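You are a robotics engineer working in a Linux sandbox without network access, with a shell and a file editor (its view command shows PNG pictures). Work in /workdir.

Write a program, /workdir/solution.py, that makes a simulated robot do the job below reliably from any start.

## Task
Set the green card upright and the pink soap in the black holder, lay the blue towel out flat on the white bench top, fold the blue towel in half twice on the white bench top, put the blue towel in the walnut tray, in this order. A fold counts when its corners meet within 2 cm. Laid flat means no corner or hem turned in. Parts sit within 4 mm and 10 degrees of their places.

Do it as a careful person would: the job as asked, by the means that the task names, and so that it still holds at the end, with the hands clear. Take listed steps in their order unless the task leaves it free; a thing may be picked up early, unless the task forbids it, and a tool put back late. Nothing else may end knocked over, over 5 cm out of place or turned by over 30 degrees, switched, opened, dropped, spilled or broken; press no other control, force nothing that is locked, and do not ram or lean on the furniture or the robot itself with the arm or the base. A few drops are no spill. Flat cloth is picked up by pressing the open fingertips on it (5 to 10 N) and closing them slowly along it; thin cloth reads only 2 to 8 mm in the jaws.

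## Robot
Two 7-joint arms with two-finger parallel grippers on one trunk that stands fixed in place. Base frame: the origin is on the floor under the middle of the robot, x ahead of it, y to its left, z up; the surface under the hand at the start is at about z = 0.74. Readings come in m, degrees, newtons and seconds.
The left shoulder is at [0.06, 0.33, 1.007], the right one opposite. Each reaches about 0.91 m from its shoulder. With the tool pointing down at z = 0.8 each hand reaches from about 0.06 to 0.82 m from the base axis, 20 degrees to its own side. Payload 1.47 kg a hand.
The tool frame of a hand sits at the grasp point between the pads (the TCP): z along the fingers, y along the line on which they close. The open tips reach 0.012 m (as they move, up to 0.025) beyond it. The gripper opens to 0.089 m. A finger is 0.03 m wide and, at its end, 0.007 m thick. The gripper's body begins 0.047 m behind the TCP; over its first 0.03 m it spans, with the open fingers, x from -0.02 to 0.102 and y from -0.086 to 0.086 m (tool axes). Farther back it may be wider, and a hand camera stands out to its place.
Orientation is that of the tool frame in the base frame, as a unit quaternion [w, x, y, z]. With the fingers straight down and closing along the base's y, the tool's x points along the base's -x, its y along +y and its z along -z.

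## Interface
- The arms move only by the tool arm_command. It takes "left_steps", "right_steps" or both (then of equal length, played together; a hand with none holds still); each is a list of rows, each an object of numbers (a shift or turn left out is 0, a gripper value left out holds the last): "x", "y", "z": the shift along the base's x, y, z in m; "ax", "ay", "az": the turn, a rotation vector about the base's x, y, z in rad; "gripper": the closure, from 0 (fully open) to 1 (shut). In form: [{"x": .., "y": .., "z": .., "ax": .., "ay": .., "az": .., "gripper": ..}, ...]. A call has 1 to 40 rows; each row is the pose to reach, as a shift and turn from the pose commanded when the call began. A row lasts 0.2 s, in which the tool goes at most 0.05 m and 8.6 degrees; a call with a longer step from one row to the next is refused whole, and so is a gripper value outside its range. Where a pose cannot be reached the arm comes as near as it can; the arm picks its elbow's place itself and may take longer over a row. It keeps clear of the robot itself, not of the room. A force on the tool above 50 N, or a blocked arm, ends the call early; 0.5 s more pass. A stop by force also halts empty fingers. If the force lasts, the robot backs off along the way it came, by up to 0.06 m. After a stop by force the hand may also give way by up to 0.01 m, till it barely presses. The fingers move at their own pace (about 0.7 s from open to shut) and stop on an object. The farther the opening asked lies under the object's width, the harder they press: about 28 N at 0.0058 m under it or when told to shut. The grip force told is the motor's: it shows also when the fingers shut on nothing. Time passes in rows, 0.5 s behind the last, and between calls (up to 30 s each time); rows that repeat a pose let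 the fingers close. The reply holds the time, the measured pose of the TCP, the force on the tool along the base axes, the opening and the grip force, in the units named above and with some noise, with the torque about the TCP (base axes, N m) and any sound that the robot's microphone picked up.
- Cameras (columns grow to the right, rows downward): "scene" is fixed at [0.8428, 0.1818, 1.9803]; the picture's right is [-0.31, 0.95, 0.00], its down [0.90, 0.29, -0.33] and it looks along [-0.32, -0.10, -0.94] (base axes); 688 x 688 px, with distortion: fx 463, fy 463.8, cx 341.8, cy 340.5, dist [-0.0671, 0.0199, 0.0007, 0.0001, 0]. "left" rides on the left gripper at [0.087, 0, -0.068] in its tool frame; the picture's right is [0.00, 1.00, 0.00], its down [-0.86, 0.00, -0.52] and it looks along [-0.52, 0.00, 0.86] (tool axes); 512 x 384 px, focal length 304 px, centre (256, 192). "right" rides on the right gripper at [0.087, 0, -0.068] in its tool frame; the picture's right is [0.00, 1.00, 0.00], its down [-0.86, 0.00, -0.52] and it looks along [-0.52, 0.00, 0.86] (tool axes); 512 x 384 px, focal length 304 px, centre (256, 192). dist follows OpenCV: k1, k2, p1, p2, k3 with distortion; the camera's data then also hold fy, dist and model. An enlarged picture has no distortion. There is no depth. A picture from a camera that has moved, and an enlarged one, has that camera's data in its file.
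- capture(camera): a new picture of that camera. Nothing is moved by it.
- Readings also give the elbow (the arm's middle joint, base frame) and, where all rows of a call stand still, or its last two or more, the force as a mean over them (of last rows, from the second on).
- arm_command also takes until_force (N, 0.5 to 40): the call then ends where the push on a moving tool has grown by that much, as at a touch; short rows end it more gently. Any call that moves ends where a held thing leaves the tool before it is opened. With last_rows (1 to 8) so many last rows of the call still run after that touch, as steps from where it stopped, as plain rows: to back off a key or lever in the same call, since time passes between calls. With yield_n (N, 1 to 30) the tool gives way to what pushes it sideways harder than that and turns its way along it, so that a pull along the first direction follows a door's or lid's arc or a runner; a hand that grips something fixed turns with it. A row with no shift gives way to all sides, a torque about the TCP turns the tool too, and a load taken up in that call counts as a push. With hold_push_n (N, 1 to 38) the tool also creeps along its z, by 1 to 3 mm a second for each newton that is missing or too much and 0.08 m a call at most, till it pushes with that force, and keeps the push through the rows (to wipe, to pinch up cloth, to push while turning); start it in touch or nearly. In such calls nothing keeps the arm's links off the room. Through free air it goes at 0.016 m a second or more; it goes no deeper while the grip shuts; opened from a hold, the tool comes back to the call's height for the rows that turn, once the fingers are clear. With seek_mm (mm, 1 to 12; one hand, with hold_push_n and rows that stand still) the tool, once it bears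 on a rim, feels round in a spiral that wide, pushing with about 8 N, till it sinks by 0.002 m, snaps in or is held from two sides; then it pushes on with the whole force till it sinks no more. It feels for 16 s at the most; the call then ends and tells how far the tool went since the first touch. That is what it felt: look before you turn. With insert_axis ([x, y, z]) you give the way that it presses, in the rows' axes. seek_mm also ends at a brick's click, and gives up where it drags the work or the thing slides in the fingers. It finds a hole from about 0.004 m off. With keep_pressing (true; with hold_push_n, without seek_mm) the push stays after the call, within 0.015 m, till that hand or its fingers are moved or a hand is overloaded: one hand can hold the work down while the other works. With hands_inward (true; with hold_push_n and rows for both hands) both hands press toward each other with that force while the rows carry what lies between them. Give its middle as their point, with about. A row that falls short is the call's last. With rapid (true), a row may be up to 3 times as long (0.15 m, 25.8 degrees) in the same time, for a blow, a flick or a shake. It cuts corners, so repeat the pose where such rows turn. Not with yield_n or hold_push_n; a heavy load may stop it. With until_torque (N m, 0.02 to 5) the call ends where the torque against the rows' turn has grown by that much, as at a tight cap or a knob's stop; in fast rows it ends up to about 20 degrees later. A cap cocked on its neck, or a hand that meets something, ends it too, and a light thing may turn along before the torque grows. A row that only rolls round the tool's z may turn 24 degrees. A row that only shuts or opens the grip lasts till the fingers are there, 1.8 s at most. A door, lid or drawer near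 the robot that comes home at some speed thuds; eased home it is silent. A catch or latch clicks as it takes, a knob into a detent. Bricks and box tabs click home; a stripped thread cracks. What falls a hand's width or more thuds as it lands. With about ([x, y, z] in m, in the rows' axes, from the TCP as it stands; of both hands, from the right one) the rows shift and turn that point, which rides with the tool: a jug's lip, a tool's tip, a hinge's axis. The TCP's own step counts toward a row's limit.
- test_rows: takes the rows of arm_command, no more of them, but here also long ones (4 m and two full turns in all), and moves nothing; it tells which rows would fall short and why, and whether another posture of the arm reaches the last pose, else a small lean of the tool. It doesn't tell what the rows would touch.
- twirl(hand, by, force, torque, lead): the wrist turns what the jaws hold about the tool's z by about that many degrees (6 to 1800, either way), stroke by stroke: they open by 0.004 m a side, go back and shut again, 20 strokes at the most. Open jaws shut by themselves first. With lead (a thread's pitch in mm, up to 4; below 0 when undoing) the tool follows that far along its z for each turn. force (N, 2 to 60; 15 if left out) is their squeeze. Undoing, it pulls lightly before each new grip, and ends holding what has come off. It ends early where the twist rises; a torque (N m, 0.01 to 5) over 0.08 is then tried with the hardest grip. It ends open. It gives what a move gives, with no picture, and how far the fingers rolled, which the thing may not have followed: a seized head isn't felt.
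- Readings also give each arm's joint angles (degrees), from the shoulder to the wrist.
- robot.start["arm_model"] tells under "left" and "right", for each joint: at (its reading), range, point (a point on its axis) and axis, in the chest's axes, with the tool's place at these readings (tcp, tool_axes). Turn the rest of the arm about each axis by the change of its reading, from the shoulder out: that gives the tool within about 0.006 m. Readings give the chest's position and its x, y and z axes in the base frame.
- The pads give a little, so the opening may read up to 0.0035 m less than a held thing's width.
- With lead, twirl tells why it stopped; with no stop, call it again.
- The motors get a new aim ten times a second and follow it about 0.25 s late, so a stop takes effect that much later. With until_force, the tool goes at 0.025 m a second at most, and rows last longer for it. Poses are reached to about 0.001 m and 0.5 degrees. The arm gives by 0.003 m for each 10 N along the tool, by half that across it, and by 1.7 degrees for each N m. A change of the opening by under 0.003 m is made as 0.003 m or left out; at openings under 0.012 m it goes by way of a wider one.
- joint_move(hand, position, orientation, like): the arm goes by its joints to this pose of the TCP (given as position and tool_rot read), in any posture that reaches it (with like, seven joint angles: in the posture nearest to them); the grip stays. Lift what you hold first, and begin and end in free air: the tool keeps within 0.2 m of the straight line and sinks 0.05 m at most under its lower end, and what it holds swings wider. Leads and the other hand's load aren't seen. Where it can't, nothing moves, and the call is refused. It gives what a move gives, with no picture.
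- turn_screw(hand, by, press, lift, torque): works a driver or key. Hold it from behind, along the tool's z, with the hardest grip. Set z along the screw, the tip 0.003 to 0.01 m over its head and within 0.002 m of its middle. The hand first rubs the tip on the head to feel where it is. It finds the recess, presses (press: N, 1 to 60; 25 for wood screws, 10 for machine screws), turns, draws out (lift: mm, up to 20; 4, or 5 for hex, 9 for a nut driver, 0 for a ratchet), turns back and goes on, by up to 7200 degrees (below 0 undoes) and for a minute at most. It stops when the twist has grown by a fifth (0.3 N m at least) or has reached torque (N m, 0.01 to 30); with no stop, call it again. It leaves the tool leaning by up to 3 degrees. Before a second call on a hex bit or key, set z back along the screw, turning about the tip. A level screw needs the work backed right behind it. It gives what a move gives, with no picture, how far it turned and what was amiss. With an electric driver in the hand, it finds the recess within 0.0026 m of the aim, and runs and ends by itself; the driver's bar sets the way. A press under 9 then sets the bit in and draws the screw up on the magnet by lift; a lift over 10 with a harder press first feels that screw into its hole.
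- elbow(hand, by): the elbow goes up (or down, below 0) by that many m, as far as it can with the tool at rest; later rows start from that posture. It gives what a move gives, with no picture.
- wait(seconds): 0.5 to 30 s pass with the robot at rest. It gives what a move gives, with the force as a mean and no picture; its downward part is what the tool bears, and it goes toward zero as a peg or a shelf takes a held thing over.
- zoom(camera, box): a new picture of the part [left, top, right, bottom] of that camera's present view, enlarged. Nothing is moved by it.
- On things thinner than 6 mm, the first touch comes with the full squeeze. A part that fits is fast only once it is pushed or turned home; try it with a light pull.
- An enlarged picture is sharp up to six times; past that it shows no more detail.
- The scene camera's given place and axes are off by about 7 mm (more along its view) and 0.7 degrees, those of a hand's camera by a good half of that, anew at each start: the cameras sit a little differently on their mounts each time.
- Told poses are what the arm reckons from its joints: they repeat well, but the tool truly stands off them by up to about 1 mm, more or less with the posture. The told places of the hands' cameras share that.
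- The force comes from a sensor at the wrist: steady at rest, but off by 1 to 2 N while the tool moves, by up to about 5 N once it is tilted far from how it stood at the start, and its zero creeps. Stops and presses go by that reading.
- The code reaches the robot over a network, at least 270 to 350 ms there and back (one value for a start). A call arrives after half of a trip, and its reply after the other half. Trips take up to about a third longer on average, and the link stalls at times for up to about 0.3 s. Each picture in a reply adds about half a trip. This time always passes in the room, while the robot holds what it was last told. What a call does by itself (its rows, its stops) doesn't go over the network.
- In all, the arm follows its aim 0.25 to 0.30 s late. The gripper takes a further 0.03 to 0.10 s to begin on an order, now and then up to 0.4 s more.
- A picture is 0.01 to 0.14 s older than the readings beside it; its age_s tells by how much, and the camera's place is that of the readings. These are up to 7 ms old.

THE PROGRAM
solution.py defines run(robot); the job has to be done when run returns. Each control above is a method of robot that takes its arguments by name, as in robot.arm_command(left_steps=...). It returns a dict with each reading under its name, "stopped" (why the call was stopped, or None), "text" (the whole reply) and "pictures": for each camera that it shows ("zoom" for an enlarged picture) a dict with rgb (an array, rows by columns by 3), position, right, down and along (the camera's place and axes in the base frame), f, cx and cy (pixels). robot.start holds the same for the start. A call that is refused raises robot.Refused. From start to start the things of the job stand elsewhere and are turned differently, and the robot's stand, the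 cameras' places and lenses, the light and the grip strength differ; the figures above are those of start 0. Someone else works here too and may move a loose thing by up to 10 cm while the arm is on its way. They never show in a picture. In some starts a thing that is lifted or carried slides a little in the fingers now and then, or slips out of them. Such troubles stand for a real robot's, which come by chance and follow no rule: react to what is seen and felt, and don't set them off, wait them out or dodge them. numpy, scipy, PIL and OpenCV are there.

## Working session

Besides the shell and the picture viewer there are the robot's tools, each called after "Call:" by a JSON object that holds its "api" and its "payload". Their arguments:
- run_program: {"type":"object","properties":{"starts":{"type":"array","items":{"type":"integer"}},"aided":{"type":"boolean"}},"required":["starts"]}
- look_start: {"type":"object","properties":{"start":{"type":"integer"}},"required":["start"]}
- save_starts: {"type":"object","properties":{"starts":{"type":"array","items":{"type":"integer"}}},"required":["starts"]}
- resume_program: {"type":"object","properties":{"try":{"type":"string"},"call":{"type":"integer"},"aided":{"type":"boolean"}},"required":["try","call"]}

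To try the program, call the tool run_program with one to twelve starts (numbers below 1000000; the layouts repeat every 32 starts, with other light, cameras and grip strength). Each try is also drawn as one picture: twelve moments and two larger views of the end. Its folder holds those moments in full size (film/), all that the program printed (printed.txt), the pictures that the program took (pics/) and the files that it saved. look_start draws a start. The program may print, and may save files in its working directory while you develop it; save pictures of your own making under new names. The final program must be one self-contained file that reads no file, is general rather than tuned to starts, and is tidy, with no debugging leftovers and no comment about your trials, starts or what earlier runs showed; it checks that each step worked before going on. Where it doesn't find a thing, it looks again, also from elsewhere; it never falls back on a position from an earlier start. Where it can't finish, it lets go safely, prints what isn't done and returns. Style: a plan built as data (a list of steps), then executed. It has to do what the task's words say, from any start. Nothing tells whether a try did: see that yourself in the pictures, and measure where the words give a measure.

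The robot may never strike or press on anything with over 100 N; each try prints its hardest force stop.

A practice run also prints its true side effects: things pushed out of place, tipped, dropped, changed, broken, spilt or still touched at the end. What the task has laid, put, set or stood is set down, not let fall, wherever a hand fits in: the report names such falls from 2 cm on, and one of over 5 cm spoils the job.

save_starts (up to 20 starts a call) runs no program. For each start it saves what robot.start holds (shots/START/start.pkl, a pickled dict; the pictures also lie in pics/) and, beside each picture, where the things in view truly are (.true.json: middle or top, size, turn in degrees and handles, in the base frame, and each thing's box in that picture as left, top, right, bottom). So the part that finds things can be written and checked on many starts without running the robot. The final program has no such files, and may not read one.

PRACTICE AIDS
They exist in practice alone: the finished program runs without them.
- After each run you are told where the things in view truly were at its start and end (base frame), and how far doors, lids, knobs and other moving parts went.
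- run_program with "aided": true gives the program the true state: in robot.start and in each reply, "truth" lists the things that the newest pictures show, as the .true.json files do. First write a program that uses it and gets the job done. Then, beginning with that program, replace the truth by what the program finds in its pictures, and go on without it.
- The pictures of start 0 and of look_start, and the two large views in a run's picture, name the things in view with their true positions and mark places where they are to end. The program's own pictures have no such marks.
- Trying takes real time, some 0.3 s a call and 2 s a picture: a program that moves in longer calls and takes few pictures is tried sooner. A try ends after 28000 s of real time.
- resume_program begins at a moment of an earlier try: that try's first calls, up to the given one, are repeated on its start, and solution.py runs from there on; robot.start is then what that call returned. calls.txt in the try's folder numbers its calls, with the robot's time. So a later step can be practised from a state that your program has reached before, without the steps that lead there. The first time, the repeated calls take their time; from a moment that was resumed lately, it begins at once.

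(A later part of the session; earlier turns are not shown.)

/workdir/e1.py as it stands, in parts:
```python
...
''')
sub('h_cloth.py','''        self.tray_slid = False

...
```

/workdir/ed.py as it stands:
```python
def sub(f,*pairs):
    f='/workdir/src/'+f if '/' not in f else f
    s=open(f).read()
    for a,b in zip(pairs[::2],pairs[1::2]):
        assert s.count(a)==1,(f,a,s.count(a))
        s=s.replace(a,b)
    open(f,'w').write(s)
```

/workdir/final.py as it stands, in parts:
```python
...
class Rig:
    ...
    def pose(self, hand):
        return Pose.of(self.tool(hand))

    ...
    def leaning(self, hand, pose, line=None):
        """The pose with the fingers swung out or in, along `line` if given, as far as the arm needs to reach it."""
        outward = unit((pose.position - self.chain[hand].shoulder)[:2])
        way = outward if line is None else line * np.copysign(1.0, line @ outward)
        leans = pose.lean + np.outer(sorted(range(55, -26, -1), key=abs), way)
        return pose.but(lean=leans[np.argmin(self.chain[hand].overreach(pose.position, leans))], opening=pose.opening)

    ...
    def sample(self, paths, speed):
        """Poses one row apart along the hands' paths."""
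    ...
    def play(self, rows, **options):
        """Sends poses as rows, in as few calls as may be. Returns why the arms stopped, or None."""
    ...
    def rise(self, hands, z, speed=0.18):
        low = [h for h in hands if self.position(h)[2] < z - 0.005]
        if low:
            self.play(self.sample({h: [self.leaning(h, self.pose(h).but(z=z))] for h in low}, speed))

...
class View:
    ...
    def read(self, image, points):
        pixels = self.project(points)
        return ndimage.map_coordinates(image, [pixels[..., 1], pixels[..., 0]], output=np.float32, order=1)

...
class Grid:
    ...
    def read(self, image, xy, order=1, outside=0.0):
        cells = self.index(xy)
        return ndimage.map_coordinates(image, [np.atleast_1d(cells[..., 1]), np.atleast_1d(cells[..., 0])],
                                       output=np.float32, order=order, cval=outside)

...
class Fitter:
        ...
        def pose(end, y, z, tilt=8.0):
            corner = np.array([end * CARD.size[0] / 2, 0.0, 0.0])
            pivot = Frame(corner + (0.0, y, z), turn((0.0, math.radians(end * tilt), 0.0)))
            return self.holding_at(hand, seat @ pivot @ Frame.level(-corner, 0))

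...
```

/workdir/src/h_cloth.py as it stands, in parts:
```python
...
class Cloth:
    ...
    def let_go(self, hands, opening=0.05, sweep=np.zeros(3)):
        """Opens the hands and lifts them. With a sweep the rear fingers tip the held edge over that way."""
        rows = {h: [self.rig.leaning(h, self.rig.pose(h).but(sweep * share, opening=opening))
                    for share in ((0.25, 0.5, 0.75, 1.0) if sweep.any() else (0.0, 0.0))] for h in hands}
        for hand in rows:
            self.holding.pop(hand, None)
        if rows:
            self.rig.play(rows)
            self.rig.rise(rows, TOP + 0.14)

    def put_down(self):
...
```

```bash
cd /workdir && cat src/j_fold.py src/k_plan.py
```

```text
# ---------------------------------------------------------------- folding the towel and putting it away

class Folder:
    """Folds the near end of the flat towel onto the far end, then its right side onto its left, and puts it in the tray."""

    DRAG = 0.01               # how far a fold draws the lower layers towards the crease
    SPRING = (0.040, 0.064)   # how far an edge springs forward when it is let go, in the first and the second fold
    TILT = 14.0               # with this tilt one fingertip is on the bench and the other on the pile
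    BITE = 0.08               # the opening at which the folded towel is taken
    FLOOR = 0.005             # the height of the tray's floor
    MEET = 0.017              # how far apart corners may look that meet
    ALONE = 25.0              # what it costs that one hand makes the second fold
    ENDS = [0, 1, 2, -3, -2, -1]   # of the points along a side, those where the fingers go
    LIFT = [(0.04, 0.075, -10)]
    BEYOND = [(0.21, 0.075, -38)]
    LAY = [(0.1, 0.075, -38), (0.06, 0.045, -35), (0.047, 0.022, -10)]

    def __init__(self, cloth):
        self.cloth, self.rig, self.station, self.eyes = cloth, cloth.rig, cloth.station, cloth.eyes
        self.spring, self.overhang, self.close_lag = self.SPRING[1], 0.0, None

    def arch(self, starts, ends, shares, leans):
        """Poses on the arches along which the hands turn cloth over; they come upright on the way, but for `leans`."""
        paths = {h: [] for h in starts}
        for (hand, start), share in product(starts.items(), shares):
            way = ends[hand] - start.position
            position = (start.position + way * (share + (1 - math.cos(math.pi * share)) / 2) / 2
                        + UP * 0.35 * np.linalg.norm(way) * math.sin(math.pi * share))
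            lean = (1 - share) * start.lean + share * leans.get(hand, 0.0)
            paths[hand].append(self.cloth.passable(hand, start.but(position=position, lean=lean)))
        return paths

    def turn_over(self, bases, aim, z, leans):
        """Carries the held edge over to two corners and lets go where `aim` says. Returns the corners as seen on the way."""
        starts = {h: self.rig.pose(h) for h in self.cloth.holding}
        self.rig.go(self.arch(starts, aim(bases), np.linspace(0.1, 0.7, 6), leans), 0.12)
        self.cloth.check_grips()
        bases = self.cloth.close_looks(bases, starts, z, 0.05)
        self.rig.go(self.arch(starts, aim(bases), (0.8, 0.9, 1.0), leans), 0.08)
        self.cloth.check_grips()
        dev_over(self, bases)  # DEV
        self.cloth.let_go(starts)
        self.cloth.layered = True
        return bases

    def pull(self, corners, way):
        """The shift by which the flat towel is drawn in by its near hem, so that the folds are in reach and have room."""
        room, (near_left, near_right, far_right, far_left) = Room(self.station), (corner.tip for corner in corners)
        space = partial(room.grid.read, room.space)
        cloth = np.linspace(np.linspace(near_left, near_right, 15), np.linspace(far_left, far_right, 15), 21)

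        def cost(shift):
            moved, swept = cloth + shift, min(space(cloth + share * shift).min() for share in np.linspace(0.2, 1, 5))
            far, reach = moved[-1, :, 0].max(), np.linalg.norm(moved[10, [-1, 0]] - list(room.shoulders.values()), axis=1)
            return (100 * (max(0.004 - swept, 0) + max(0.19 - moved[0, :, 0].min(), 0) + max(0.05 - room.bench.margin(moved[10]).min(), 0))
                    + 10 * max(0.045 - space(moved[10:, -1][self.ENDS]).min(), 0)
                    + 10 * max(0.02 - space(moved[10:, -1]).min(), 0) + 2 * max(0.03 - space(moved[10:, 0]).min(), 0)
                    + max(far - 0.605, 4 * (0.605 - far)) + 2 * max(reach.max() - 0.72, 0) + abs(shift @ across(way)))

        return min((back * (side * across(way) - way) for back in np.arange(0, 0.25, 0.01) for side in np.linspace(-0.24, 0.24, 13)), key=cost)

    def first_fold(self):
        near_left, near_right, far_right, far_left = corners = self.cloth.sheet(TOP + 0.005)[1]
        hem, way = unit(near_right.tip - near_left.tip), direction(self.cloth.yaw)
        self.cloth.take_corners({"left": near_left, "right": near_right}, {"left": hem, "right": -hem})
        span, pull, self.close_lag = self.cloth.edge()[2], self.pull(corners, way), None
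        log('  pull', (pull @ way).round(3), (pull @ across(way)).round(3))  # DEV
        self.rig.go({h: [self.cloth.passable(h, self.rig.pose(h).but(at_height(pull * share, 0.0), z=TOP + 0.025))
                         for share in (0.1, 0.55, 1.0)] for h in HANDS}, 0.15)

        def aim(bases):
            side = unit(bases["left"].tip - bases["right"].tip)
            centre = (bases["left"].tip + bases["right"].tip) / 2 + self.SPRING[0] * across(side)
            return {h: at_height(centre + SIDE[h] * span / 2 * side, TOP + 0.017) for h in HANDS}

        shift = pull - way * self.DRAG
        self.cloth.centre = self.cloth.centre + shift + way * LENGTH / 4
        self.turn_over({"left": far_left.moved(shift), "right": far_right.moved(shift)}, aim, TOP + 0.005, {})

    def far_pinch(self, depth, near, far):
        """A grip on both layers at the right side of the once folded towel, that far from the open corner."""
        hem = unit(near.tip - far.tip)
        inward = across(-hem)
        return Pinch(far.tip + depth * hem + 0.017 * inward, hem, tilt=self.TILT * inward, height=0.017, sweep=0.021 * inward)

    def near_pinch(self, lean, swing, near, far):
        """The grip by the crease on that side, swung round and leaning away from the other hand."""
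        hem = unit(near.tip - far.tip)
        line = direction(angle_of(-hem) + swing)
        return Pinch(near.tip - 0.028 * hem + 0.019 * across(-hem), line, tilt=lean * line, height=0.013, sweep=0.021 * across(line))

    def share_out(self, near, far, way):
        """The grip of each hand for the second fold, the far one first, and which way round it is. One hand may have to do."""
        options = []
        choices = [(abs(swing) / 15, {h: partial(self.far_pinch, 0.022), other(h): partial(self.near_pinch, lean, swing)})
                   for h, lean, swing in product(HANDS, range(0, 33, 8), (0, -20, -40, 20))]
        for cost, grips in choices + [(self.ALONE, {h: partial(self.far_pinch, 0.045)}) for h in HANDS]:
            pinches = {h: grip(near, far) for h, grip in grips.items()}
            costs, facings = zip(*(self.cloth.approach(h, pinch) for h, pinch in pinches.items()))
            starts = {h: self.cloth.pose_for(h, pinches[h], facing) for h, facing in zip(grips, facings)}
            paths = self.arch(starts, {h: start.position + at_height(0.21 * way, 0.04) for h, start in starts.items()},
                              (0.0, 0.5, 1.0), {h: pinches[h].tilt for h in list(grips)[1:]})
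            stages = [dict(zip(grips, poses)) for poses in zip(*paths.values())]
            stages.append({h: self.rig.leaning(h, start.but(z=TOP + 0.13)) for h, start in starts.items()})
            cost += (sum(costs) + sum(self.cloth.effort(h, path[-1]) for h, path in paths.items())
                     + 600 * max(0.035 - min(self.rig.gap(stage, False) for stage in stages), 0)
                     + 40 * max(-min(self.rig.gap(stage) for stage in stages), 0))
            options.append((cost, grips, dict(zip(grips, facings))))
        log('  second fold', [(round(o[0], 1), {h: g.args for h, g in o[1].items()}, o[2]) for o in sorted(options, key=lambda option: option[0])[:1]])  # DEV
        return min(options, key=lambda option: option[0])[1:]

    def second_fold(self):
        self.cloth.make_room(self.right_side()[self.ENDS], 0.028)
        near_left, near_right, far_right, far_left = self.cloth.sheet(TOP + 0.01)[1]
        way = across(direction(self.cloth.yaw))
        grips, facings = self.share_out(near_right, far_right, way)
        far, near = next(iter(grips)), other(next(iter(grips)))
        self.cloth.hover({h: grip(near_right, far_right) for h, grip in grips.items()}, facings)
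        ends = self.cloth.close_looks({near: near_right, far: far_right}, grips, TOP + 0.008, needed=far)
        pinches = {h: grip(ends[near], ends[far]) for h, grip in grips.items()}
        self.cloth.pinch(pinches, facings)
        depth = (pinches[far].place - ends[far].tip) @ pinches[far].hem - 0.002
        depths = {far: depth, near: depth + self.cloth.edge()[2]}

        def aim(bases):
            hem = unit(bases[near].tip - bases[far].tip)
            return {h: at_height(bases[far].tip + depths[h] * hem + self.spring * across(hem), TOP + 0.06) for h in grips}

        shift = way * self.DRAG / 2
        self.cloth.centre = self.cloth.centre + shift + way * WIDTH / 4
        bases = {near: near_left.moved(shift), far: far_left.moved(shift)}
        base = self.turn_over(bases, aim, TOP + 0.01, {h: pinch.tilt for h, pinch in pinches.items() if h == near})[far]
        corner = far_left.moved(base.tip - far_left.tip)
        self.overhang, self.close_lag = ((self.cloth.layers(far, corner, TOP + 0.015)[1] - base.tip) @ way).max(), None
        log('  overhang %.1f' % (self.overhang * 1000))  # DEV
        self.spring += np.clip(self.overhang - 0.004, -0.008, 0.016) / 2
        self.even_out()

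    def lag(self, z):
        """The open corner of the pile, and how far the top layer stays behind it."""
        corner = self.cloth.sheet(z)[1][3]
        top, outer = self.cloth.layers("scene", corner, z)
        return corner, ((outer - top) @ across(direction(self.cloth.yaw))).max()

    def even_out(self):
        """Lifts the pile by its crease and lays it down again a little aside, which lets the top layer catch up."""
        def aside(towel):
            return towel @ Frame.level((0.0, -0.065, 0.0), 0)

        for limit in (0.012, 0.0145):
            corner, lag = self.lag(TOP + 0.018)
            dev_state(self, 'lag %.1f' % (lag * 1000))  # DEV
            if lag < limit or self.overhang > self.MEET:
                return
            room, path = Room(self.station), self.right_side() - 0.085 * across(direction(self.cloth.yaw))
            if min(room.grid.read(room.space, path).min(), room.bench.margin(path).min()) < 0.025:
                return self.smooth(corner, 0.0)
            hand, towel = self.take_crease(aside, self.LAY)
            self.rig.go({hand: self.carrying(hand, self.cloth.holding[hand], towel, self.LIFT)}, 0.12)
            self.lay(hand, aside(towel))

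    def smooth(self, corner, floor):
        """Walks the top layer out to the open corner with two fingertips, in strokes, till it follows no further."""
        along = direction(self.cloth.yaw)
        way, lags = across(along), [1.0, 1.0]

        def stroke(top):
            return Pinch(top - 0.027 * along - 0.034 * way, -along, 0.042, 4.0, height=floor + 0.018)

        _, facing, hand = min((*self.cloth.approach(h, stroke(corner.tip)), h) for h in HANDS)
        while True:
            self.cloth.hover({hand: stroke(corner.tip - 0.01 * way)}, {hand: facing})
            top, outer = self.cloth.layers(hand, corner, TOP + floor + 0.018)
            self.close_lag = ((outer - top) @ way).max()
            lags.append(self.close_lag)
            if lags[-1] < 0.0125 or lags[-1] > lags[-3] - 0.003 or len(lags) > 6:
                return
            self.cloth.walk(hand, stroke(top), facing, min(lags[-1] - 0.003, 0.016) * way)
            corner = corner.moved(outer[1] - corner.tip)

    def spread(self, corner, z):
        """How far apart the layers' tips are at a corner. The slant view adds to the lag, so one seen from close by counts."""
        top, outer = self.cloth.layers("scene", corner, z)
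        if self.close_lag is not None:
            way = across(direction(self.cloth.yaw))
            top = top + way * np.clip(((outer - top) @ way).max() - self.close_lag - 0.001, 0.0, 0.01)
        return distance_matrix([top, *outer], outer).max()

    def folded(self, sides, open_corners, z):
        """Whether the towel has its near, right, far and left side of these lengths, and its corners meet."""
        outline, corners = self.cloth.sheet(z)
        tips = np.array([corner.tip for corner in corners])
        lengths, filled = np.linalg.norm(tips - np.roll(tips, -1, 0), axis=1), outline.area / cv2.contourArea(tips.astype(np.float32))
        log('  sides', (lengths * 1000).round(1), 'filled %.3f yaw %.0f' % (filled, self.cloth.yaw), tips.mean(0).round(3))  # DEV
        dev_measure(self, tips)  # DEV
        log('  plain', outline.plain)  # DEV
        return (np.all(np.abs(lengths - sides) < 0.02) and 0.94 < filled < 1.16 and outline.plain
                and all(self.spread(corners[index], z) < self.MEET for index in open_corners))

    def folded_once(self):
        """Whether the first fold is good, and leaves room for the fingers beside it."""
        if not self.folded((0.295, 0.215, 0.3, 0.215), (2, 3), TOP + 0.01):
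            return False
        room = Room(self.station)
        return not self.cloth.tray_slid or room.grid.read(room.space, self.right_side()[self.ENDS]).min() > 0.018

    def right_side(self):
        _, near, far, _ = self.cloth.sheet(TOP + 0.01)[1]
        return np.linspace(near.tip, far.tip, 12)

    def folded_twice(self, floor=0.0):
        return self.folded((0.14, 0.217, 0.14, 0.217), (3,), TOP + floor + 0.018) and self.overhang < self.MEET

    def crease_pinch(self, towel):
        """The grip on the middle of the second crease: one finger holds the pile down while the other pushes the crease up."""
        along, inward = towel.axes[:2, :2].T
        return Pinch(towel.origin[:2] + (self.BITE / 2 - 0.008) * inward, -along, self.BITE, 10.0,
                     self.TILT * inward, 0.015, (self.BITE - 0.02) / 2 * inward)

    def bed(self, towel):
        """Where the middle of the crease is to lie in the tray."""
        tray = self.station.where(TRAY)
        return Frame.level(tray.origin, towel.yaw + wrap(tray.yaw - towel.yaw, 180)) @ Frame.level((0.0, -WIDTH / 4, 0.0), 0)

    def carrying(self, hand, facing, towel, stops):
        """Poses of the hand that holds the crease, each by its distance from the place of the crease, its height and its lean."""
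        return [self.rig.leaning(hand, Pose(towel.outward((0.0, y, z)), towel.yaw + facing - 180, lean * towel.axes[:2, 1]),
                                 towel.axes[:2, 0]) for y, z, lean in stops]

    def take_crease(self, bed, stops):
        """Pinches all layers at the second crease, with the hand that best carries it to a bed. Returns the hand and the crease."""
        _, near, far, _ = (corner.tip for corner in self.cloth.sheet(TOP + 0.015)[1])
        towel, options = Frame.level(at_height((near + far) / 2, TOP), angle_of(far - near)), []
        for hand in HANDS:
            cost, facing = self.cloth.approach(hand, self.crease_pinch(towel))
            path = self.carrying(hand, facing, towel, self.LIFT) + self.carrying(hand, facing, bed(towel), stops)
            options.append((cost + sum(self.cloth.effort(hand, pose) for pose in path) + 3 * (hand == "left"), hand, facing))
        log('  carrier', options)  # DEV
        _, hand, facing = min(options)
        self.cloth.hover({hand: self.crease_pinch(towel)}, {hand: facing})
        outline = Outline(self.eyes.look(hand), towel.origin, 0.08, TOP + 0.015)
        edge = towel.inward(np.insert(outline.border[outline.known], 2, TOP, axis=1))
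        edge = edge[(np.abs(edge[:, 0]) < 0.04) & (np.abs(edge[:, 1]) < 0.025), 1]
        if len(edge) < 8:
            raise Trouble("the towel's crease is not where it was")
        towel.origin += np.median(edge) * towel.axes[:, 1]
        self.cloth.pinch({hand: self.crease_pinch(towel)}, {hand: facing})
        if self.rig.opening(hand) < 0.012:
            self.spread_crease(hand, towel)
            raise Trouble("the fingers hold only some of the layers")
        return hand, towel

    def spread_crease(self, hand, towel):
        """Lets go of the crease the way it was taken."""
        pose, travel = self.rig.pose(hand), self.BITE - 0.02
        self.rig.play({hand: [pose.but(-towel.axes[:, 1] * share * travel / 2, opening=0.02 + share * travel)
                              for share in (0.25, 0.5, 0.75, 1.0)]})
        self.cloth.let_go([hand], self.BITE)

    def lay(self, hand, bed, approach=()):
        """Lays the pile down, crease last; the fingers lean so that the hanging layers do not shift."""
        self.rig.go({hand: self.carrying(hand, self.cloth.holding[hand], bed, [*approach, *self.LAY])}, 0.08)
        self.cloth.check_grips()
        self.cloth.centre, self.cloth.yaw = bed.outward((0.0, WIDTH / 4, 0.0))[:2], bed.yaw
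        self.close_lag = None
        self.spread_crease(hand, bed)

    def put_away(self):
        hand, towel = self.take_crease(self.bed, self.BEYOND + self.LAY)
        path = partial(self.carrying, hand, self.cloth.holding[hand])
        self.rig.go({hand: path(towel, self.LIFT) + path(self.bed(towel), self.BEYOND)}, 0.12)
        self.cloth.check_grips()
        self.station.look_again(TRAY)
        self.lay(hand, self.bed(towel), self.BEYOND)
        corner, lag = self.lag(TOP + self.FLOOR + 0.018)
        dev_state(self, 'tray lag %.1f' % (lag * 1000))  # DEV
        if lag > 0.0145:
            self.smooth(corner, self.FLOOR)

    def in_tray(self):
        self.station.look_again(TRAY)
        border = np.insert(self.cloth.look(TOP + 0.02).border, 2, TOP, axis=1)
        over = (np.abs(self.station.where(TRAY).inward(border)) - TRAY.size / 2)[:, :2].max()
        log('  over the rim', round(over * 1000, 1))  # DEV
        return over < -0.004 and self.folded_twice(self.FLOOR)


# ---------------------------------------------------------------- the plan

PATIENCE = 3000.0   # the seconds after which the work is not begun anew


class Step(NamedTuple):
    words: str
    act: Callable
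    check: Callable
    tries: int
    builds_on_last: bool = False
    lasts: Callable = None


def plan(fitter, spreader, folder):
    return [Step("get ready", fitter.station.prepare, fitter.station.ready, 3),
            Step("set the green card upright in the black holder", partial(fitter.place, CARD_PART),
                 partial(fitter.seated, CARD_PART), 10, lasts=partial(fitter.in_holder, CARD_PART)),
            Step("set the pink soap in the black holder", partial(fitter.place, SOAP_PART),
                 partial(fitter.seated, SOAP_PART), 10, lasts=partial(fitter.in_holder, SOAP_PART)),
            Step("lay the blue towel out flat", spreader.spread, spreader.lies_flat, 40),
            Step("fold the blue towel in half", folder.first_fold, folder.folded_once, 12, builds_on_last=True),
            Step("fold the blue towel in half again", folder.second_fold, folder.folded_twice, 10, builds_on_last=True),
            Step("put the blue towel in the walnut tray", folder.put_away, folder.in_tray, 6, builds_on_last=True)]


def attempt(action):
    """What an action returns, or None where it went wrong."""
    try:
        return action()
    except Exception as trouble:
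        log('TROUBLE', trouble if isinstance(trouble, Trouble) else traceback.format_exc())  # DEV
        print("trouble:", trouble)
        return None


def execute(steps, station, cloth):
    """Works through the steps, going back as far as a failure has undone them. Returns those that are left."""
    index, tries = 0, [0] * len(steps)
    index = dev_begin(station, cloth)  # DEV
    while index < len(steps) and tries[index] < steps[index].tries:
        step = steps[index]
        if station.rig.state["clock"] > PATIENCE and not step.builds_on_last:
            break
        tries[index] += 1
        dev_step(station, cloth, index, step)  # DEV
        attempt(step.act)
        attempt(cloth.put_down)
        attempt(station.survey)
        if attempt(step.check):
            index += 1
        else:
            log('FAILED', step.words)  # DEV
            while steps[index].builds_on_last and not attempt(steps[index - 1].check):
                index -= 1
        index = next((i for i, done in enumerate(steps[:index]) if done.lasts and not attempt(done.lasts)), index)
    return steps[index:]


def run(robot):
    station = Station(robot)
    fitter, cloth = Fitter(station), Cloth(station)
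    left = execute(plan(fitter, Spreader(cloth), Folder(cloth)), station, cloth)
    for action in (fitter.put_back, cloth.put_down, station.park):
        attempt(action)
    dev_end(station, cloth, left)  # DEV
    for step in left:
        print("not done:", step.words)
```

```bash
cd /workdir && cat src/f_station.py src/g_parts.py
```

```text
# ---------------------------------------------------------------- the workplace

class Station:
    """The robot at the bench, with what it knows of the things there."""

    LEVELS = {HOLDER: TOP, CARD: TOP + 0.008, SOAP: TOP, TRAY: TOP}

    def __init__(self, robot):
        self.rig = Rig(robot)
        self.eyes = Eyes(self.rig, robot.start["pictures"])
        self.bench = Bench(self.eyes.whole["scene"])
        self.things, self.held, self.pinching, self.gauged = {}, self.rig.loads, {}, set()
        self.last_view = self.sighted = None
        self.clutter = self.heap = np.zeros((0, 2))

    def rest(self, hand, back=0.0):
        """A pose that leaves the view free and keeps off the walls."""
        side = 1 if hand == "left" else -1
        y = float(np.clip(0.52 * side, self.bench.low[1] - 0.1, self.bench.high[1] - 0.02))
        position = np.array([0.30 - back if abs(y) > 0.48 else 0.34 - back / 2, y, 1.0 + back])
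        busy = hand in self.held or hand in self.pinching
        return Pose(position, self.rig.chain[hand].azimuth(position), opening=None if busy else 0.04)

    def park(self, hands=HANDS, back=0.0):
        goals = {h: self.rest(h, back) for h in hands if self.rig.miss(h, self.rest(h, back)) > 0.4}
        if goals:
            self.rig.move({h: self.rig.route(h, goal, TOP + 0.14)[::2] for h, goal in goals.items()})
        for hand, goal in goals.items():
            if self.rig.miss(hand, goal) > 0.4 or abs(self.rig.joints(hand)[2]) > 25 and goal.opening:
                self.rig.unwind(hand, goal)

    def prepare(self):
        """Parks the arms, looks the bench over and gauges the hand cameras."""
        for hand in HANDS:
            self.rig.unwind(hand, self.rest(hand))
        view = self.eyes.look("scene")
        self.bench = Bench(view)
        self.eyes.balance("scene", view, self.level_points(self.bench.low, self.bench.high))
        self.survey()
        for hand in sorted(set(HANDS) - self.gauged):
            self.gauge(hand)

    def ready(self):
        return len(self.gauged) == len(HANDS)

    @staticmethod
    def level_points(low, high, count=30):
        return np.array([(x, y, TOP) for x, y in product(*np.linspace(low, high, count).T)])

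    def survey(self):
        """Finds the things, the towel and whatever else stands on the bench, with the scene camera."""
        self.park()
        found, clutter, heap = {}, [], []
        for start in (0.0, 0.58):
            low = self.bench.low + [0.0, start]
            view = self.eyes.look("scene", self.level_points(low, low + [0.62, 0.81], 2))
            for shape in set(self.LEVELS) - {load for load, _ in self.held.values()}:
                frame = shape.find(view, self.level(shape), self.bench)
                if frame and (shape not in found or view.inside(view.project(shape.corners(frame))).all()):
                    found[shape] = frame
            grid = Grid(low, low + [0.69, 0.81], 0.006)
            cloth = grid.from_above(view, TOP + 0.01, blueness(view))[0] > 0.5
            cloth = ndimage.binary_opening(cloth, iterations=3)
            odd = np.maximum(darkness(view), np.hypot(view.red, view.blue) / 0.3).astype(np.float32)
            odd = (grid.from_above(view, TOP + 0.02, odd)[0] > 0.5) & ~ndimage.binary_dilation(cloth, iterations=3)
            clutter.append(grid.places(ndimage.binary_opening(ndimage.binary_closing(odd))))
            heap.append(grid.places(cloth))
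        log('  survey', {s.name[-4:]: (f.origin[:2] * 1000).round().astype(int).tolist() for s, f in found.items()})  # DEV
        self.things.update(found)
        self.clutter, self.heap = np.vstack(clutter), np.vstack(heap)
        if self.sighted and HOLDER in found:
            self.align(found[HOLDER], self.sighted)
        self.sighted = None
        self.clutter = self.clutter[self.bench.margin(self.clutter) > 0.03]
        for shape in set(self.things) - {CARD}:
            local = self.things[shape].inward(np.insert(self.clutter, 2, TOP, axis=1))[:, :2]
            self.clutter = self.clutter[np.any(np.abs(local) > shape.size[:2] / 2 + 0.022, axis=1)]

    def align(self, seen, measured):
        """Shifts the scene camera, and all that it told, so that it agrees with a hand camera."""
        shift = at_height(measured.origin - seen.origin, 0.0)
        if np.linalg.norm(self.eyes.offset["scene"] + shift) < 0.05:
            self.eyes.offset["scene"] = self.eyes.offset["scene"] + shift
            self.things = {shape: Frame(frame.origin + shift, frame.axes) for shape, frame in self.things.items()}
            self.bench.low, self.clutter, self.heap = (xy + shift[:2] for xy in (self.bench.low, self.clutter, self.heap))

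    def obstacles(self, but=()):
        """Points on everything hard that stands on the bench."""
        points = [shape.points(frame) for shape, frame in self.things.items() if shape not in but]
        return np.vstack(points + [np.insert(self.clutter, 2, TOP + z, axis=1) for z in (0.02, 0.07)])

    def free_spots(self, hand, room, but=()):
        """Places in easy reach with that much bare bench around them, the nearest to the hand first."""
        spots = self.level_points(self.bench.low, self.bench.high, 60)[:, :2]
        taken = np.vstack([self.obstacles(but)[:, :2], self.heap])
        space = np.minimum(KDTree(taken).query(spots)[0], self.bench.margin(spots))
        if TRAY in self.things:
            space[np.linalg.norm(spots - self.things[TRAY].origin[:2], axis=1) < 0.15] = 0.0
        reach = np.linalg.norm(spots - self.rig.chain[hand].shoulder[:2], axis=1)
        cost = 20 * np.maximum(room - space, 0) + 20 * np.maximum(np.abs(reach - 0.48) - 0.21, 0)
        return spots[np.argsort(cost + np.linalg.norm(spots - self.rig.position(hand)[:2], axis=1))]

    def gauge(self, hand):
        for attempt, spot in enumerate(self.free_spots(hand, 0.11)[:120:30]):
            heading = self.rig.chain[hand].azimuth(spot) + 40 * attempt
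            pose = Pose(at_height(spot + 0.02 * direction(heading), TOP + 0.035), heading, opening=MAX_OPENING)
            self.rig.travel({hand: self.rig.leaning(hand, pose)})
            view = self.eyes.look(hand)
            if self.eyes.gauge(hand, view):
                self.eyes.balance(hand, view, self.level_points(spot - 0.05, spot + 0.05))
                self.gauged.add(hand)
                return self.park([hand])
        raise Trouble(f"the {hand} camera does not see its fingertips")

    def level(self, shape):
        """The height on which a thing stands."""
        seats = {CARD: Holder.SLOT, SOAP: Holder.RECESS}
        if shape in seats and shape in self.things and HOLDER in self.things:
            if np.all(np.abs(self.things[HOLDER].inward(self.things[shape].origin)[:2]) < HOLDER.size[:2] / 2):
                return TOP + seats[shape][2]
        return self.LEVELS[shape]

    def sight(self, hand, shape):
        """Looks for a thing with a hand's camera, first closely and then widely."""
        last = self.things.get(shape)
        for part in [shape.corners(last, 0.03), None] if last else [None]:
            view = self.last_view = self.eyes.look(hand, part)
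            if hand in self.held:
                load, grip = self.held[hand]
                view.hide(load.corners(self.rig.tool(hand) @ grip, 0.002))
            frame = shape.find(view, self.level(shape), self.bench, last)
            if frame:
                return frame
        return None

    def search(self, shape):
        """Looks for a thing again: with the arms further back, then from above with each hand."""
        others = dict(self.things)
        others.pop(shape, None)
        for back in (0.0, 0.1):
            self.park(back=back)
            for low in self.level_points(self.bench.low, self.bench.low + [0.2, 0.9], 2)[:, :2].tolist() + [None]:
                part = None if low is None else self.level_points(low, np.add(low, 0.5), 2)
                frame = shape.find(self.eyes.look("scene", part), self.LEVELS[shape], self.bench)
                if frame:
                    self.things = {**others, shape: frame}
                    return
        self.things = others
        for y in np.linspace(self.bench.high[1] - 0.25, self.bench.low[1] + 0.25, 5):
            hand = "left" if y > 0 else "right"
            self.park([other(hand)])
            pose = Pose((self.bench.low[0] + 0.1, y, 1.05), 180.0 if y > 0 else -180.0)
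            pose = pose.but(heading=self.rig.chain[hand].azimuth(pose.position) + 160 * np.sign(y))
            self.rig.move({hand: self.rig.route(hand, self.rig.leaning(hand, pose), 1.0)})
            frame = self.sight(hand, shape)
            if frame:
                self.things[shape] = frame
                return
        raise Trouble(f"the {shape.name} is not to be seen")

    def look_again(self, shape):
        """Follows a thing that may have been moved."""
        last = self.where(shape)
        view = self.eyes.look("scene", shape.corners(last, 0.11))
        self.things[shape] = shape.find(view, self.level(shape), self.bench, last) or last
        log('  again', shape.name, ((self.things[shape].origin - last.origin) * 1000).round(), self.things[shape] is last)  # DEV

    def where(self, shape):
        if shape not in self.things:
            self.search(shape)
        return self.things[shape]

    def home_in(self, hand, shape, hover):
        """Hovers over a thing till the hand's camera finds it where it was expected."""
        for _ in range(6):
            expected = self.where(shape)
            self.park([other(hand)])
            self.rig.travel({hand: hover(expected)}, TOP + 0.15)
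            frame = self.sight(hand, shape)
            if not frame:
                del self.things[shape]
                continue
            if not self.eyes.offset["scene"].any():
                self.align(expected, frame)
            self.things[shape] = frame
            self.sighted = frame if shape is HOLDER else None
            swing = abs(wrap(frame.yaw - expected.yaw, shape.period))
            if np.linalg.norm(frame.origin - expected.origin) < 0.008 and swing < 4:
                return frame
        raise Trouble(f"the {shape.name} does not stay in view")


# ---------------------------------------------------------------- the card and the soap

class Part:
    """A thing that goes into the holder, and how it is handled."""

    def __init__(self, shape, seat, sink, leeway, grasp_height, turns, spare, slant):
        self.shape, self.seat, self.sink, self.leeway = shape, seat, sink, leeway
        self.grasp_height, self.turns, self.spare, self.slant = grasp_height, turns, spare, slant

    def width(self, turn_by):
        return self.shape.size[0 if turn_by % 180 else 1]


CARD_PART = Part(CARD, Holder.SLOT, sink=0.014, leeway=(0.0025, 0.004, 0.004), grasp_height=0.039,
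                 turns=(0, 180), spare=0.02, slant=4.5)
SOAP_PART = Part(SOAP, Holder.RECESS, sink=0.0055, leeway=(0.004, 0.007, 0.006), grasp_height=0.0035,
                 turns=(90, 270, 0, 180), spare=0.013, slant=30.0)


class Fitter:
    """Sets parts into the holder."""

    def __init__(self, station):
        self.station, self.rig, self.eyes = station, station.rig, station.eyes
        self.trued, self.depth_error = set(), 0.0
        self.taken_from, self.off_middle = None, 0.0

    def choose_hand(self, part):
        if self.station.held:
            return next(iter(self.station.held))
        places = [self.station.where(shape).outward(UP * part.grasp_height) for shape in (part.shape, HOLDER)]
        return min(HANDS, key=lambda h: max(self.rig.chain[h].overreach(place, np.zeros(2)) for place in places))

    def awkwardness(self, hand, pose, opening, obstacles):
        roll = abs(self.rig.roll(hand, pose))
        return roll / 180 + 5 * (roll > 170) + 1000 * max(0.0, 0.006 - pose.clearance(obstacles, opening))

    def grasp(self, hand, part, frame):
        """The best pose in which to take a part, and by how much it is turned against the part."""
        obstacles = self.station.obstacles([part.shape]) if part.shape is SOAP else []
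        options = []
        for turn_by in part.turns:
            opening = part.width(turn_by) + part.spare
            pose = Pose(frame.outward(UP * part.grasp_height), frame.yaw + turn_by, opening=opening)
            line = direction(pose.heading)
            slant = np.clip(self.rig.leaning(hand, pose).lean @ across(line), -part.slant, part.slant)
            pose = self.rig.leaning(hand, pose.but(lean=slant * across(line), opening=opening), line)
            uneven = opening * abs(pose.axes[2, 1])
            cost = self.awkwardness(hand, pose, opening, obstacles) + 2 * (turn_by not in part.turns[:2]) + 500 * uneven
            options.append((cost, turn_by, pose.but(UP * max(0.0, uneven / 2 - 0.003), opening=opening)))
        return min(options, key=lambda option: option[:2])[1:]

    def take(self, hand, part, lift=0.03):
        """Grips and lifts a part. Returns whether this grasp will do for setting it in."""
        def hover(frame):
            height = max(frame.origin[2] + part.shape.size[2] + 0.03, TOP + 0.09)
            return self.grasp(hand, part, frame)[1].but(z=height, opening=0.075)

        frame = self.station.home_in(hand, part.shape, hover)
        (turn_by, pose), unloaded = self.grasp(hand, part, frame), self.rig.force(hand)[2]
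        above = pose.but(z=frame.origin[2] + part.shape.size[2] + 0.008, opening=pose.opening)
        self.rig.go({hand: self.rig.route(hand, above.but(z=self.rig.position(hand)[2], opening=pose.opening), 0) + [above]}, 0.12)
        if self.rig.move({hand: [pose]}, 0.025, until_force=6):
            raise Trouble(f"the fingers met something beside the {part.shape.name}")
        self.rig.play({hand: [pose.but(opening=part.width(turn_by) + gap) for gap in (0.009, 0.005)]
                       + [pose.but(opening=max(0.0, part.width(turn_by) - 0.008))] * 3})
        upright = Pose(UP * (pose.position[2] - frame.origin[2]), turn_by,
                       (pose.lean @ direction(pose.heading)) * direction(turn_by))
        self.station.held[hand], self.depth_error = (part.shape, upright.tool.inverse()), 0.0
        self.taken_from = part, frame
        self.measure_grip(hand, part)
        if part.shape is SOAP:
            self.depth_error = self.station.held[hand][1].origin[2] - upright.tool.inverse().origin[2]
            self.station.held[hand] = part.shape, upright.tool.inverse()
        self.rig.go({hand: [pose.but(UP * min(lift, 0.016))] + [self.rig.leaning(hand, pose.but(UP * lift))] * 3}, 0.06)
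        log('  load', part.shape.name, round(unloaded - self.rig.force(hand)[2], 1), 'lean', pose.lean.round(), hand)  # DEV
        if unloaded - self.rig.force(hand)[2] > 1.5 and part.shape is CARD:
            self.press(hand, pose, 3.5)
            self.release(hand, part, frame)
            raise Trouble("the card does not come free of what it stands in")
        del self.station.things[part.shape]
        return turn_by in part.turns[:2]

    def lose(self, hand, part):
        """Opens the empty fingers and takes them up."""
        del self.station.held[hand]
        self.station.things.pop(part.shape, None)
        self.rig.grip({hand: part.width(0) + part.spare})
        self.rig.rise([hand], TOP + 0.11)
        raise Trouble(f"the {part.shape.name} is not in the hand")

    def measure_grip(self, hand, part):
        """Sees anew how a part sits between the fingers."""
        if self.rig.opening(hand) < min(part.shape.size[:2]) - 0.005:
            self.lose(hand, part)
        tool = self.rig.tool(hand)
        expected = tool @ self.station.held[hand][1]
        view = self.eyes.look(hand, part.shape.corners(expected, 0.012))
        if part.shape is SOAP:
            view.clear[:] = 1
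        frame, share = part.shape.fit(view, expected, part.shape.colour(view), (0.004, 0.004, 0.002, 0.02, 0.02, 0.005))
        log('in hand', share, (tool.inverse() @ frame).origin * 1000, np.degrees(turn_vector(expected.axes.T @ frame.axes)))  # DEV
        if not np.any(part.shape.colour(view) > 0.5):
            self.lose(hand, part)
        if share < 0.3:
            raise Trouble(f"the {part.shape.name} does not sit well in the hand")
        self.station.held[hand] = part.shape, Frame(-UP * self.depth_error, np.eye(3)) @ tool.inverse() @ frame

    def holding_at(self, hand, frame):
        """The pose of the hand that puts the held part there."""
        return Pose.of(frame @ self.station.held[hand][1].inverse())

    def seat(self, hand, part, holder):
        """The held part's frame in its seat, the way round that suits the hand."""
        def cost(frame):
            pose = self.holding_at(hand, frame)
            return self.awkwardness(hand, pose, 0.0, []) + 2 * (part.shape is SOAP and direction(pose.heading) @ holder.axes[:2, 1] > 0)

        return min((holder @ Frame.level(part.seat, yaw) for yaw in (0, 180)), key=cost)

    def press(self, hand, pose, force):
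        """Goes slowly to just under a pose, or till the push has grown by that force. Returns how far above the pose it ends."""
        self.rig.move({hand: [pose.but(UP * -0.002)]}, 0.008, until_force=force)
        log('lowered', force, (self.rig.position(hand) - pose.position) * 1000, self.rig.force(hand), str(self.rig.state['stopped'])[:20])  # DEV
        return self.rig.position(hand)[2] - pose.position[2]

    def lower(self, hand, pose, height):
        """Lowers a held part, gently from that height above a pose on. Returns how far above the pose it ends."""
        now, start = self.rig.pose(hand), pose.but(UP * height)
        top = max(now.position[2], start.position[2])
        self.rig.go({hand: [now.but(z=top), start.but(z=top), start, start]}, 0.08)
        self.rig.go({hand: [start]})
        return self.press(hand, pose, 3.5)

    def insert_card(self, hand, seat):
        """Feels for the slot with one corner of the tilted card, then rights the card into it. Returns whether it went home."""
        def pose(end, y, z, tilt=8.0):
            corner = np.array([end * CARD.size[0] / 2, 0.0, 0.0])
            pivot = Frame(corner + (0.0, y, z), turn((0.0, math.radians(end * tilt), 0.0)))
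            return self.holding_at(hand, seat @ pivot @ Frame.level(-corner, 0))

        def strain(end):
            return self.rig.chain[hand].overreach(pose(end, 0.0, 0.0).position, pose(end, 0.0, 0.0).lean)

        near, sink = np.sign(self.station.held[hand][1].axes[0, 0]), CARD_PART.sink
        end = min((near, -near), key=strain)
        rim = sink + self.lower(hand, pose(end, 0.005, sink - 0.002), 0.02) - 0.002
        for y in 0.0008 * np.array([0, 1, -1, 2, -2, 3, -3, 4, -4]):
            if self.lower(hand, pose(end, y, rim - 0.005), 0.008) < 0.001:
                return any(self.press(hand, pose(end, y, rim - sink, 0.0), force) < 0.003 for force in (3.5, 9.0))
        return False

    def insert_soap(self, hand, seat):
        """Tries round the seat; where the soap's rounded edge is already past the rim, a push takes it home. Returns whether."""
        for offset in [(0, 0), (1, 0), (-1, 0), (0, 1), (0, -1), (1, 1), (-1, -1), (1, -1), (-1, 1)]:
            pose = self.holding_at(hand, seat @ Frame.level(at_height(offset, 0.0) * 0.0016, 0))
            left = self.lower(hand, pose, SOAP_PART.sink + 0.004)
            if left < 0.002 or left < SOAP_PART.sink and self.press(hand, pose, 10.0) < 0.003:
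                return True
        return False

    def release(self, hand, part, frame):
        pose, width = self.rig.pose(hand), self.rig.opening(hand)
        self.rig.play({hand: [pose.but(opening=width + share * part.spare) for share in (0.3, 0.6, 1.0, 1.0)]})
        del self.station.held[hand]
        self.station.things[part.shape] = frame
        self.rig.go({hand: [self.rig.leaning(hand, pose.but(z=TOP + 0.11))]}, 0.12)

    def set_down(self, hand, part, frame):
        pose = self.holding_at(hand, frame)
        self.rig.travel({hand: pose.but(UP * 0.03)}, TOP + 0.13)
        self.lower(hand, pose, part.sink + 0.001)
        self.release(hand, part, frame)

    def set_aside(self, hand, part):
        """Puts a held part down where the hand can take it from any side."""
        yaw = (self.rig.tool(hand) @ self.station.held[hand][1]).yaw
        self.set_down(hand, part, Frame.level(at_height(self.station.free_spots(hand, 0.1)[0], TOP), yaw))

    def put_back(self):
        """Returns a part that is still in a hand to where it was taken."""
        for hand in list(self.station.held):
            self.set_down(hand, *self.taken_from)

    def true_up(self, hand):
        """Corrects the hand camera's distance from the fingertips by what two opposite views of the holder disagree in."""
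        line = unit(Eyes.FINGERTIPS.mean(0) - self.eyes.mount[hand].origin)
        for _ in range(3):
            places, drifts = [], []
            for roll in (-80, 80) if self.rig.roll(hand, self.rig.pose(hand)) < 0 else (80, -80):
                def hover(at):
                    heading = self.rig.chain[hand].azimuth(at.origin) + roll
                    return self.rig.leaning(hand, Pose(at_height(at.origin, TOP + 0.11), heading, opening=MAX_OPENING))

                places.append(self.station.home_in(hand, HOLDER, hover).outward(Holder.RECESS))
                ray, shift = places[-1] - self.station.last_view.position, self.rig.tool(hand).axes @ line
                drifts.append(shift - ray * shift[2] / ray[2])
            gap, drift = places[1] - places[0], drifts[0] - drifts[1]
            distance = gap @ drift / (drift @ drift)
            log('true up', distance * 1000, (distance * drift - gap) * 1000)  # DEV
            if abs(distance) < 0.012 and np.linalg.norm(distance * drift - gap) < 0.004:
                self.eyes.offset[hand] = self.eyes.offset[hand] + distance * line
                self.trued.add(hand)
                return

    def slide_card(self, hand):
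        """Shifts the card along the slot by as much as it was seen to be off."""
        seat = self.station.things[HOLDER] @ Frame.level(Holder.SLOT, 0)
        error, self.off_middle = self.off_middle * seat.axes[:, 0], 0.0
        self.take(hand, CARD_PART, lift=0.004)
        self.lower(hand, self.rig.pose(hand).but(-error - UP * 0.004), 0.004)
        self.release(hand, CARD_PART, seat)

    def place(self, part):
        if any(load is not part.shape for load, _ in self.station.held.values()):
            self.put_back()
        hand = self.choose_hand(part)
        if hand not in self.station.held:
            if hand not in self.trued:
                self.true_up(hand)
            if part.shape is CARD and self.in_holder(part):
                return self.slide_card(hand)
            if not self.take(hand, part):
                self.set_aside(hand, part)
                self.take(hand, part)
        insert = self.insert_card if part.shape is CARD else self.insert_soap
        for _ in range(2):
            holder = self.station.home_in(hand, HOLDER, lambda at: self.holding_at(hand, self.seat(hand, part, at)).but(z=TOP + 0.1))
            self.measure_grip(hand, part)
            dev_parts(self, hand, part, holder)  # DEV
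            seat = self.seat(hand, part, holder)
            if insert(hand, seat):
                return self.release(hand, part, seat)
            self.rig.go({hand: [self.rig.pose(hand).but(z=TOP + 0.1)]}, 0.08)
        raise Trouble(f"the {part.shape.name} does not go into the holder")

    def in_holder(self, part):
        return self.station.level(part.shape) == TOP + part.seat[2]

    def seated(self, part):
        """Whether a hand's camera shows the part in its seat."""
        station, hand = self.station, self.choose_hand(part)
        if station.held or not self.in_holder(part):
            return False

        def hover(holder):
            poses = [Pose(at_height(holder.outward(part.seat), TOP + 0.125), holder.yaw + turn_by, opening=MAX_OPENING)
                     for turn_by in (-90, -65, -115)]
            return self.rig.leaning(hand, next(p for p in poses if abs(self.rig.roll(hand, p)) < 168))

        seat = station.home_in(hand, HOLDER, hover) @ Frame.level(part.seat, 0)
        view = self.eyes.look(hand, part.shape.corners(seat, 0.02))
        shape, play = (SLOTTED_CARD, 0.02) if part.shape is CARD else (SUNK_SOAP, 0.003)
        frame, share = shape.fit(view, seat, shape.colour(view), (0.01, 0.003, 0.002, play, 0.03, 0.1))
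        middle = seat.inward(frame.outward(UP * shape.bounds[1, 2] / 2)) - UP * shape.bounds[1, 2] / 2
        log('seated', part.shape.name, share, middle * 1000, frame.tilt, wrap(frame.yaw - seat.yaw))  # DEV
        if share < 0.5:
            del station.things[part.shape]
            return False
        station.things[part.shape] = Frame.level(at_height(frame.origin, seat.origin[2]), frame.yaw)
        self.off_middle = middle[0]
        return np.all(np.abs(middle) < part.leeway) and frame.tilt < 7.5 and abs(wrap(frame.yaw - seat.yaw)) < 7
```

```bash
cd /workdir && python3 - <<'E'
from ed import sub
sub('h_cloth.py','''        rows = {h: [self.rig.leaning(h, self.rig.pose(h).but(sweep * share, opening=opening))
                    for share in ((0.25, 0.5, 0.75, 1.0) if sweep.any() else (0.0, 0.0))] for h in hands}
        for hand in rows:
            self.holding.pop(hand, None)
        if rows:
            self.rig.play(rows)
            self.rig.rise(rows, TOP + 0.14)
''','''        paths = {h: [self.rig.leaning(h, self.rig.pose(h).but(sweep, opening=opening))] * 2 for h in hands}
        if paths:
            self.rig.play(self.rig.sample(paths, 0.048))
            for hand in paths:
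                self.holding.pop(hand, None)
            self.rig.rise(paths, TOP + 0.14)
''')
E
cat > solution.py <<'E'
exec(open('/workdir/dev.py').read())
MAXT=1300; MAXBACK=1
E
cat lg.sh; cat src/e_outline.py
```

```text
#!/bin/bash
# lg.sh RUN [starts]
r=$1; shift
for d in runs/${r}_start*; do s=${d##*start}; if [ $# -gt 0 ] && ! [[ " $* " == *" $s "* ]]; then continue; fi; echo "== $s"; grep -v -E '^(in hand|   err|lowered|true up)' $d/log.txt | sed -E 's/F=\[[^]]*\] //g; s/ +/ /g; s/; the commanded.*one//' | cut -c1-${W:-170}; done


# ---------------------------------------------------------------- the towel's silhouette

LENGTH, WIDTH = 0.44, 0.295


class Corner:
    """A corner of a silhouette, with the straight edges that leave it."""

    def __init__(self, tip, edges, lengths=(0.1, 0.1), blunt=0.0):
        self.tip, self.edges = np.array(tip, float), np.array(edges, float)
        self.lengths, self.blunt, self.covered = np.array(lengths), blunt, 0.0
        self.inward = unit(self.edges.sum(0))
        self.angle = math.degrees(math.acos(np.clip(self.edges[0] @ self.edges[1], -1.0, 1.0)))

    def moved(self, shift):
        return Corner(self.tip + shift, self.edges)

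    @property
    def doubt(self):
        """Near 0 for a free corner of the cloth itself; above 2 for what is more likely made by a fold."""
        return (((self.angle - 90) / 11) ** 2 + (max(self.blunt - 0.002, 0) / 0.002) ** 2
                + np.sum(np.maximum(0.045 - self.lengths, 0) / 0.012) + self.covered)


class Outline:
    """The silhouette of the blue cloth, seen from above."""

    STEP = 0.002

    def __init__(self, view, centre, half, z=TOP + 0.005):
        self.grid = grid = Grid(np.asarray(centre)[:2] - half, np.asarray(centre)[:2] + half, max(0.001, half / 280))
        blue, seen = grid.from_above(view, z, blueness(view))
        self.seen = seen & (grid.from_above(view, z, view.clear)[0] > 0)
        self.light = np.log(grid.from_above(view, z, view.colour[..., 2])[0] + 1.0)
        labels, count = ndimage.label(ndimage.binary_opening((cv2.GaussianBlur(blue, (0, 0), 0.7) > 0.5) & seen))
        sizes = np.bincount(labels.ravel(), minlength=2)[1:]
        self.mask = ndimage.binary_fill_holes(labels == np.argmax(sizes) + 1)
        self.area = self.mask.sum() * grid.cell ** 2
        self.points = grid.places(self.mask)[::7]
        self.border = self.trace() if self.area > 4e-4 else np.zeros((0, 2))

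    def trace(self):
        contour = max(cv2.findContours(self.mask.astype(np.uint8), cv2.RETR_EXTERNAL, cv2.CHAIN_APPROX_NONE)[0], key=len)
        line = self.grid.place(contour[::1 if cv2.contourArea(contour, True) > 0 else -1, 0])
        line = ndimage.gaussian_filter1d(line, 1.0, axis=0, mode="wrap")
        run = np.r_[0.0, np.cumsum(np.linalg.norm(np.diff(line, axis=0), axis=1))]
        return np.column_stack([np.interp(np.arange(0.0, run[-1], self.STEP), run, part) for part in line.T])

    @cached_property
    def known(self):
        """Which points of the border are the cloth's edge, and not that of something in front."""
        clear = ndimage.binary_erosion(self.seen, iterations=4).astype(np.float32)
        return self.grid.read(clear, self.border, order=0) > 0.5

    def edge(self, index, sense):
        """The straight stretch of border that leaves a point: a point on it, its direction and its length."""
        order = (index + sense * np.arange(2, min(250, len(self.border) // 2))) % len(self.border)
        points, count = self.border[order], 5
        while count < len(points) and self.known[order[count]]:
            chord = points[count] - points[0]
            if np.abs((points[:count] - points[0]) @ across(unit(chord))).max() > 0.0008 + 0.03 * np.linalg.norm(chord):
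                break
            count += 1
        near = points[:min(max(count - 2, 4), 22)]
        way = np.linalg.svd(near - near.mean(0))[2][0]
        return near.mean(0), way * np.sign(way @ (near[-1] - near[0])), (count + 1) * self.STEP

    def sheet(self, yaw):
        """The silhouette's four extreme corners, near left, near right, far right and far left as seen along `yaw`."""
        way = direction(yaw + wrap(cv2.minAreaRect(self.border.astype(np.float32))[2] - yaw, 90))
        tips = [self.border[np.argmax(self.border @ (x * way + y * across(way)))] for x, y in ((-1, 1), (-1, -1), (1, -1), (1, 1))]
        return [Corner(tip, (unit(tips[i - 3] - tip), unit(tips[i - 1] - tip))) for i, tip in enumerate(tips)]

    def steepness(self, blur):
        """By what share the brightness changes in a millimetre; it is high where one layer ends on another."""
        return ndimage.gaussian_gradient_magnitude(self.light, blur / self.grid.cell) * 0.001 / self.grid.cell

    @property
    def plain(self):
        """Whether no edge of a turned corner or a pleat runs across the top."""
        inner = ndimage.distance_transform_edt(self.mask) * self.grid.cell > 0.036
        return inner.any() and np.percentile(self.steepness(0.0012)[inner & self.seen], 99.5) < 0.03

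    def layers(self, inward):
        """At the open corner of a pile: the tip of the top layer, and the tips that stand out furthest."""
        reach = round(0.055 / self.grid.cell)
        cells = np.dstack(np.mgrid[-reach:reach + 1, -reach:reach + 1][::-1])
        depth = np.linalg.norm(cells, axis=2)
        wedge = ((cells @ inward >= 0.8 * depth) & (depth <= reach)).astype(np.float32)
        steep = self.steepness(0.0008)
        labels = ndimage.label(~self.mask | (steep > max(0.035, 4 * np.median(steep[self.mask]))), np.ones((3, 3)))[0]
        rough = ((labels > 0) & (np.bincount(labels.ravel())[labels] > 12)).astype(np.float32)
        smooth = self.grid.places(self.mask & (cv2.filter2D(rough, -1, wedge, borderType=cv2.BORDER_CONSTANT) < 3.5))
        if not len(smooth):
            raise Trouble("the top layer of the towel is not smooth")
        outer = [self.border[np.argmin(self.border @ direction(angle_of(inward) + swing))] for swing in (-25, 0, 25)]
        return smooth[np.argmin(smooth @ inward)], np.array(outer)

    @cached_property
    def corners(self):
        """The outward corners, the likeliest to be the cloth's own first."""
        if len(self.border) < 40:
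            return []
        before, after = self.border - np.roll(self.border, 5, 0), np.roll(self.border, -5, 0) - self.border
        bend = np.degrees(np.arctan2(before[:, 0] * after[:, 1] - before[:, 1] * after[:, 0], np.sum(before * after, 1)))
        inner = ndimage.binary_erosion(self.mask, iterations=round(0.006 / self.grid.cell))
        places, steep = self.grid.places(inner), self.steepness(0.0015)[inner]
        found = []
        for index in np.flatnonzero((bend > 40) & (bend == ndimage.maximum_filter1d(bend, 11, mode="wrap"))):
            if not self.known[(index + np.arange(-5, 6)) % len(bend)].all():
                continue
            (a, first, reach), (b, second, other_reach) = self.edge(index, 1), self.edge(index, -1)
            if abs(first @ second) > 0.87:
                continue
            tip = a + first * np.linalg.solve(np.column_stack([first, -second]), b - a)[0]
            corner = Corner(tip, (first, second), (reach, other_reach), np.linalg.norm(self.border - tip, axis=1).min())
            near = np.linalg.norm(places - tip, axis=1) < 0.048
            corner.covered = min(3.0, 30 * np.mean(steep[near] > 0.03)) if near.any() else 3.0
            found.append(corner)
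        return sorted(found, key=lambda corner: corner.doubt)
```

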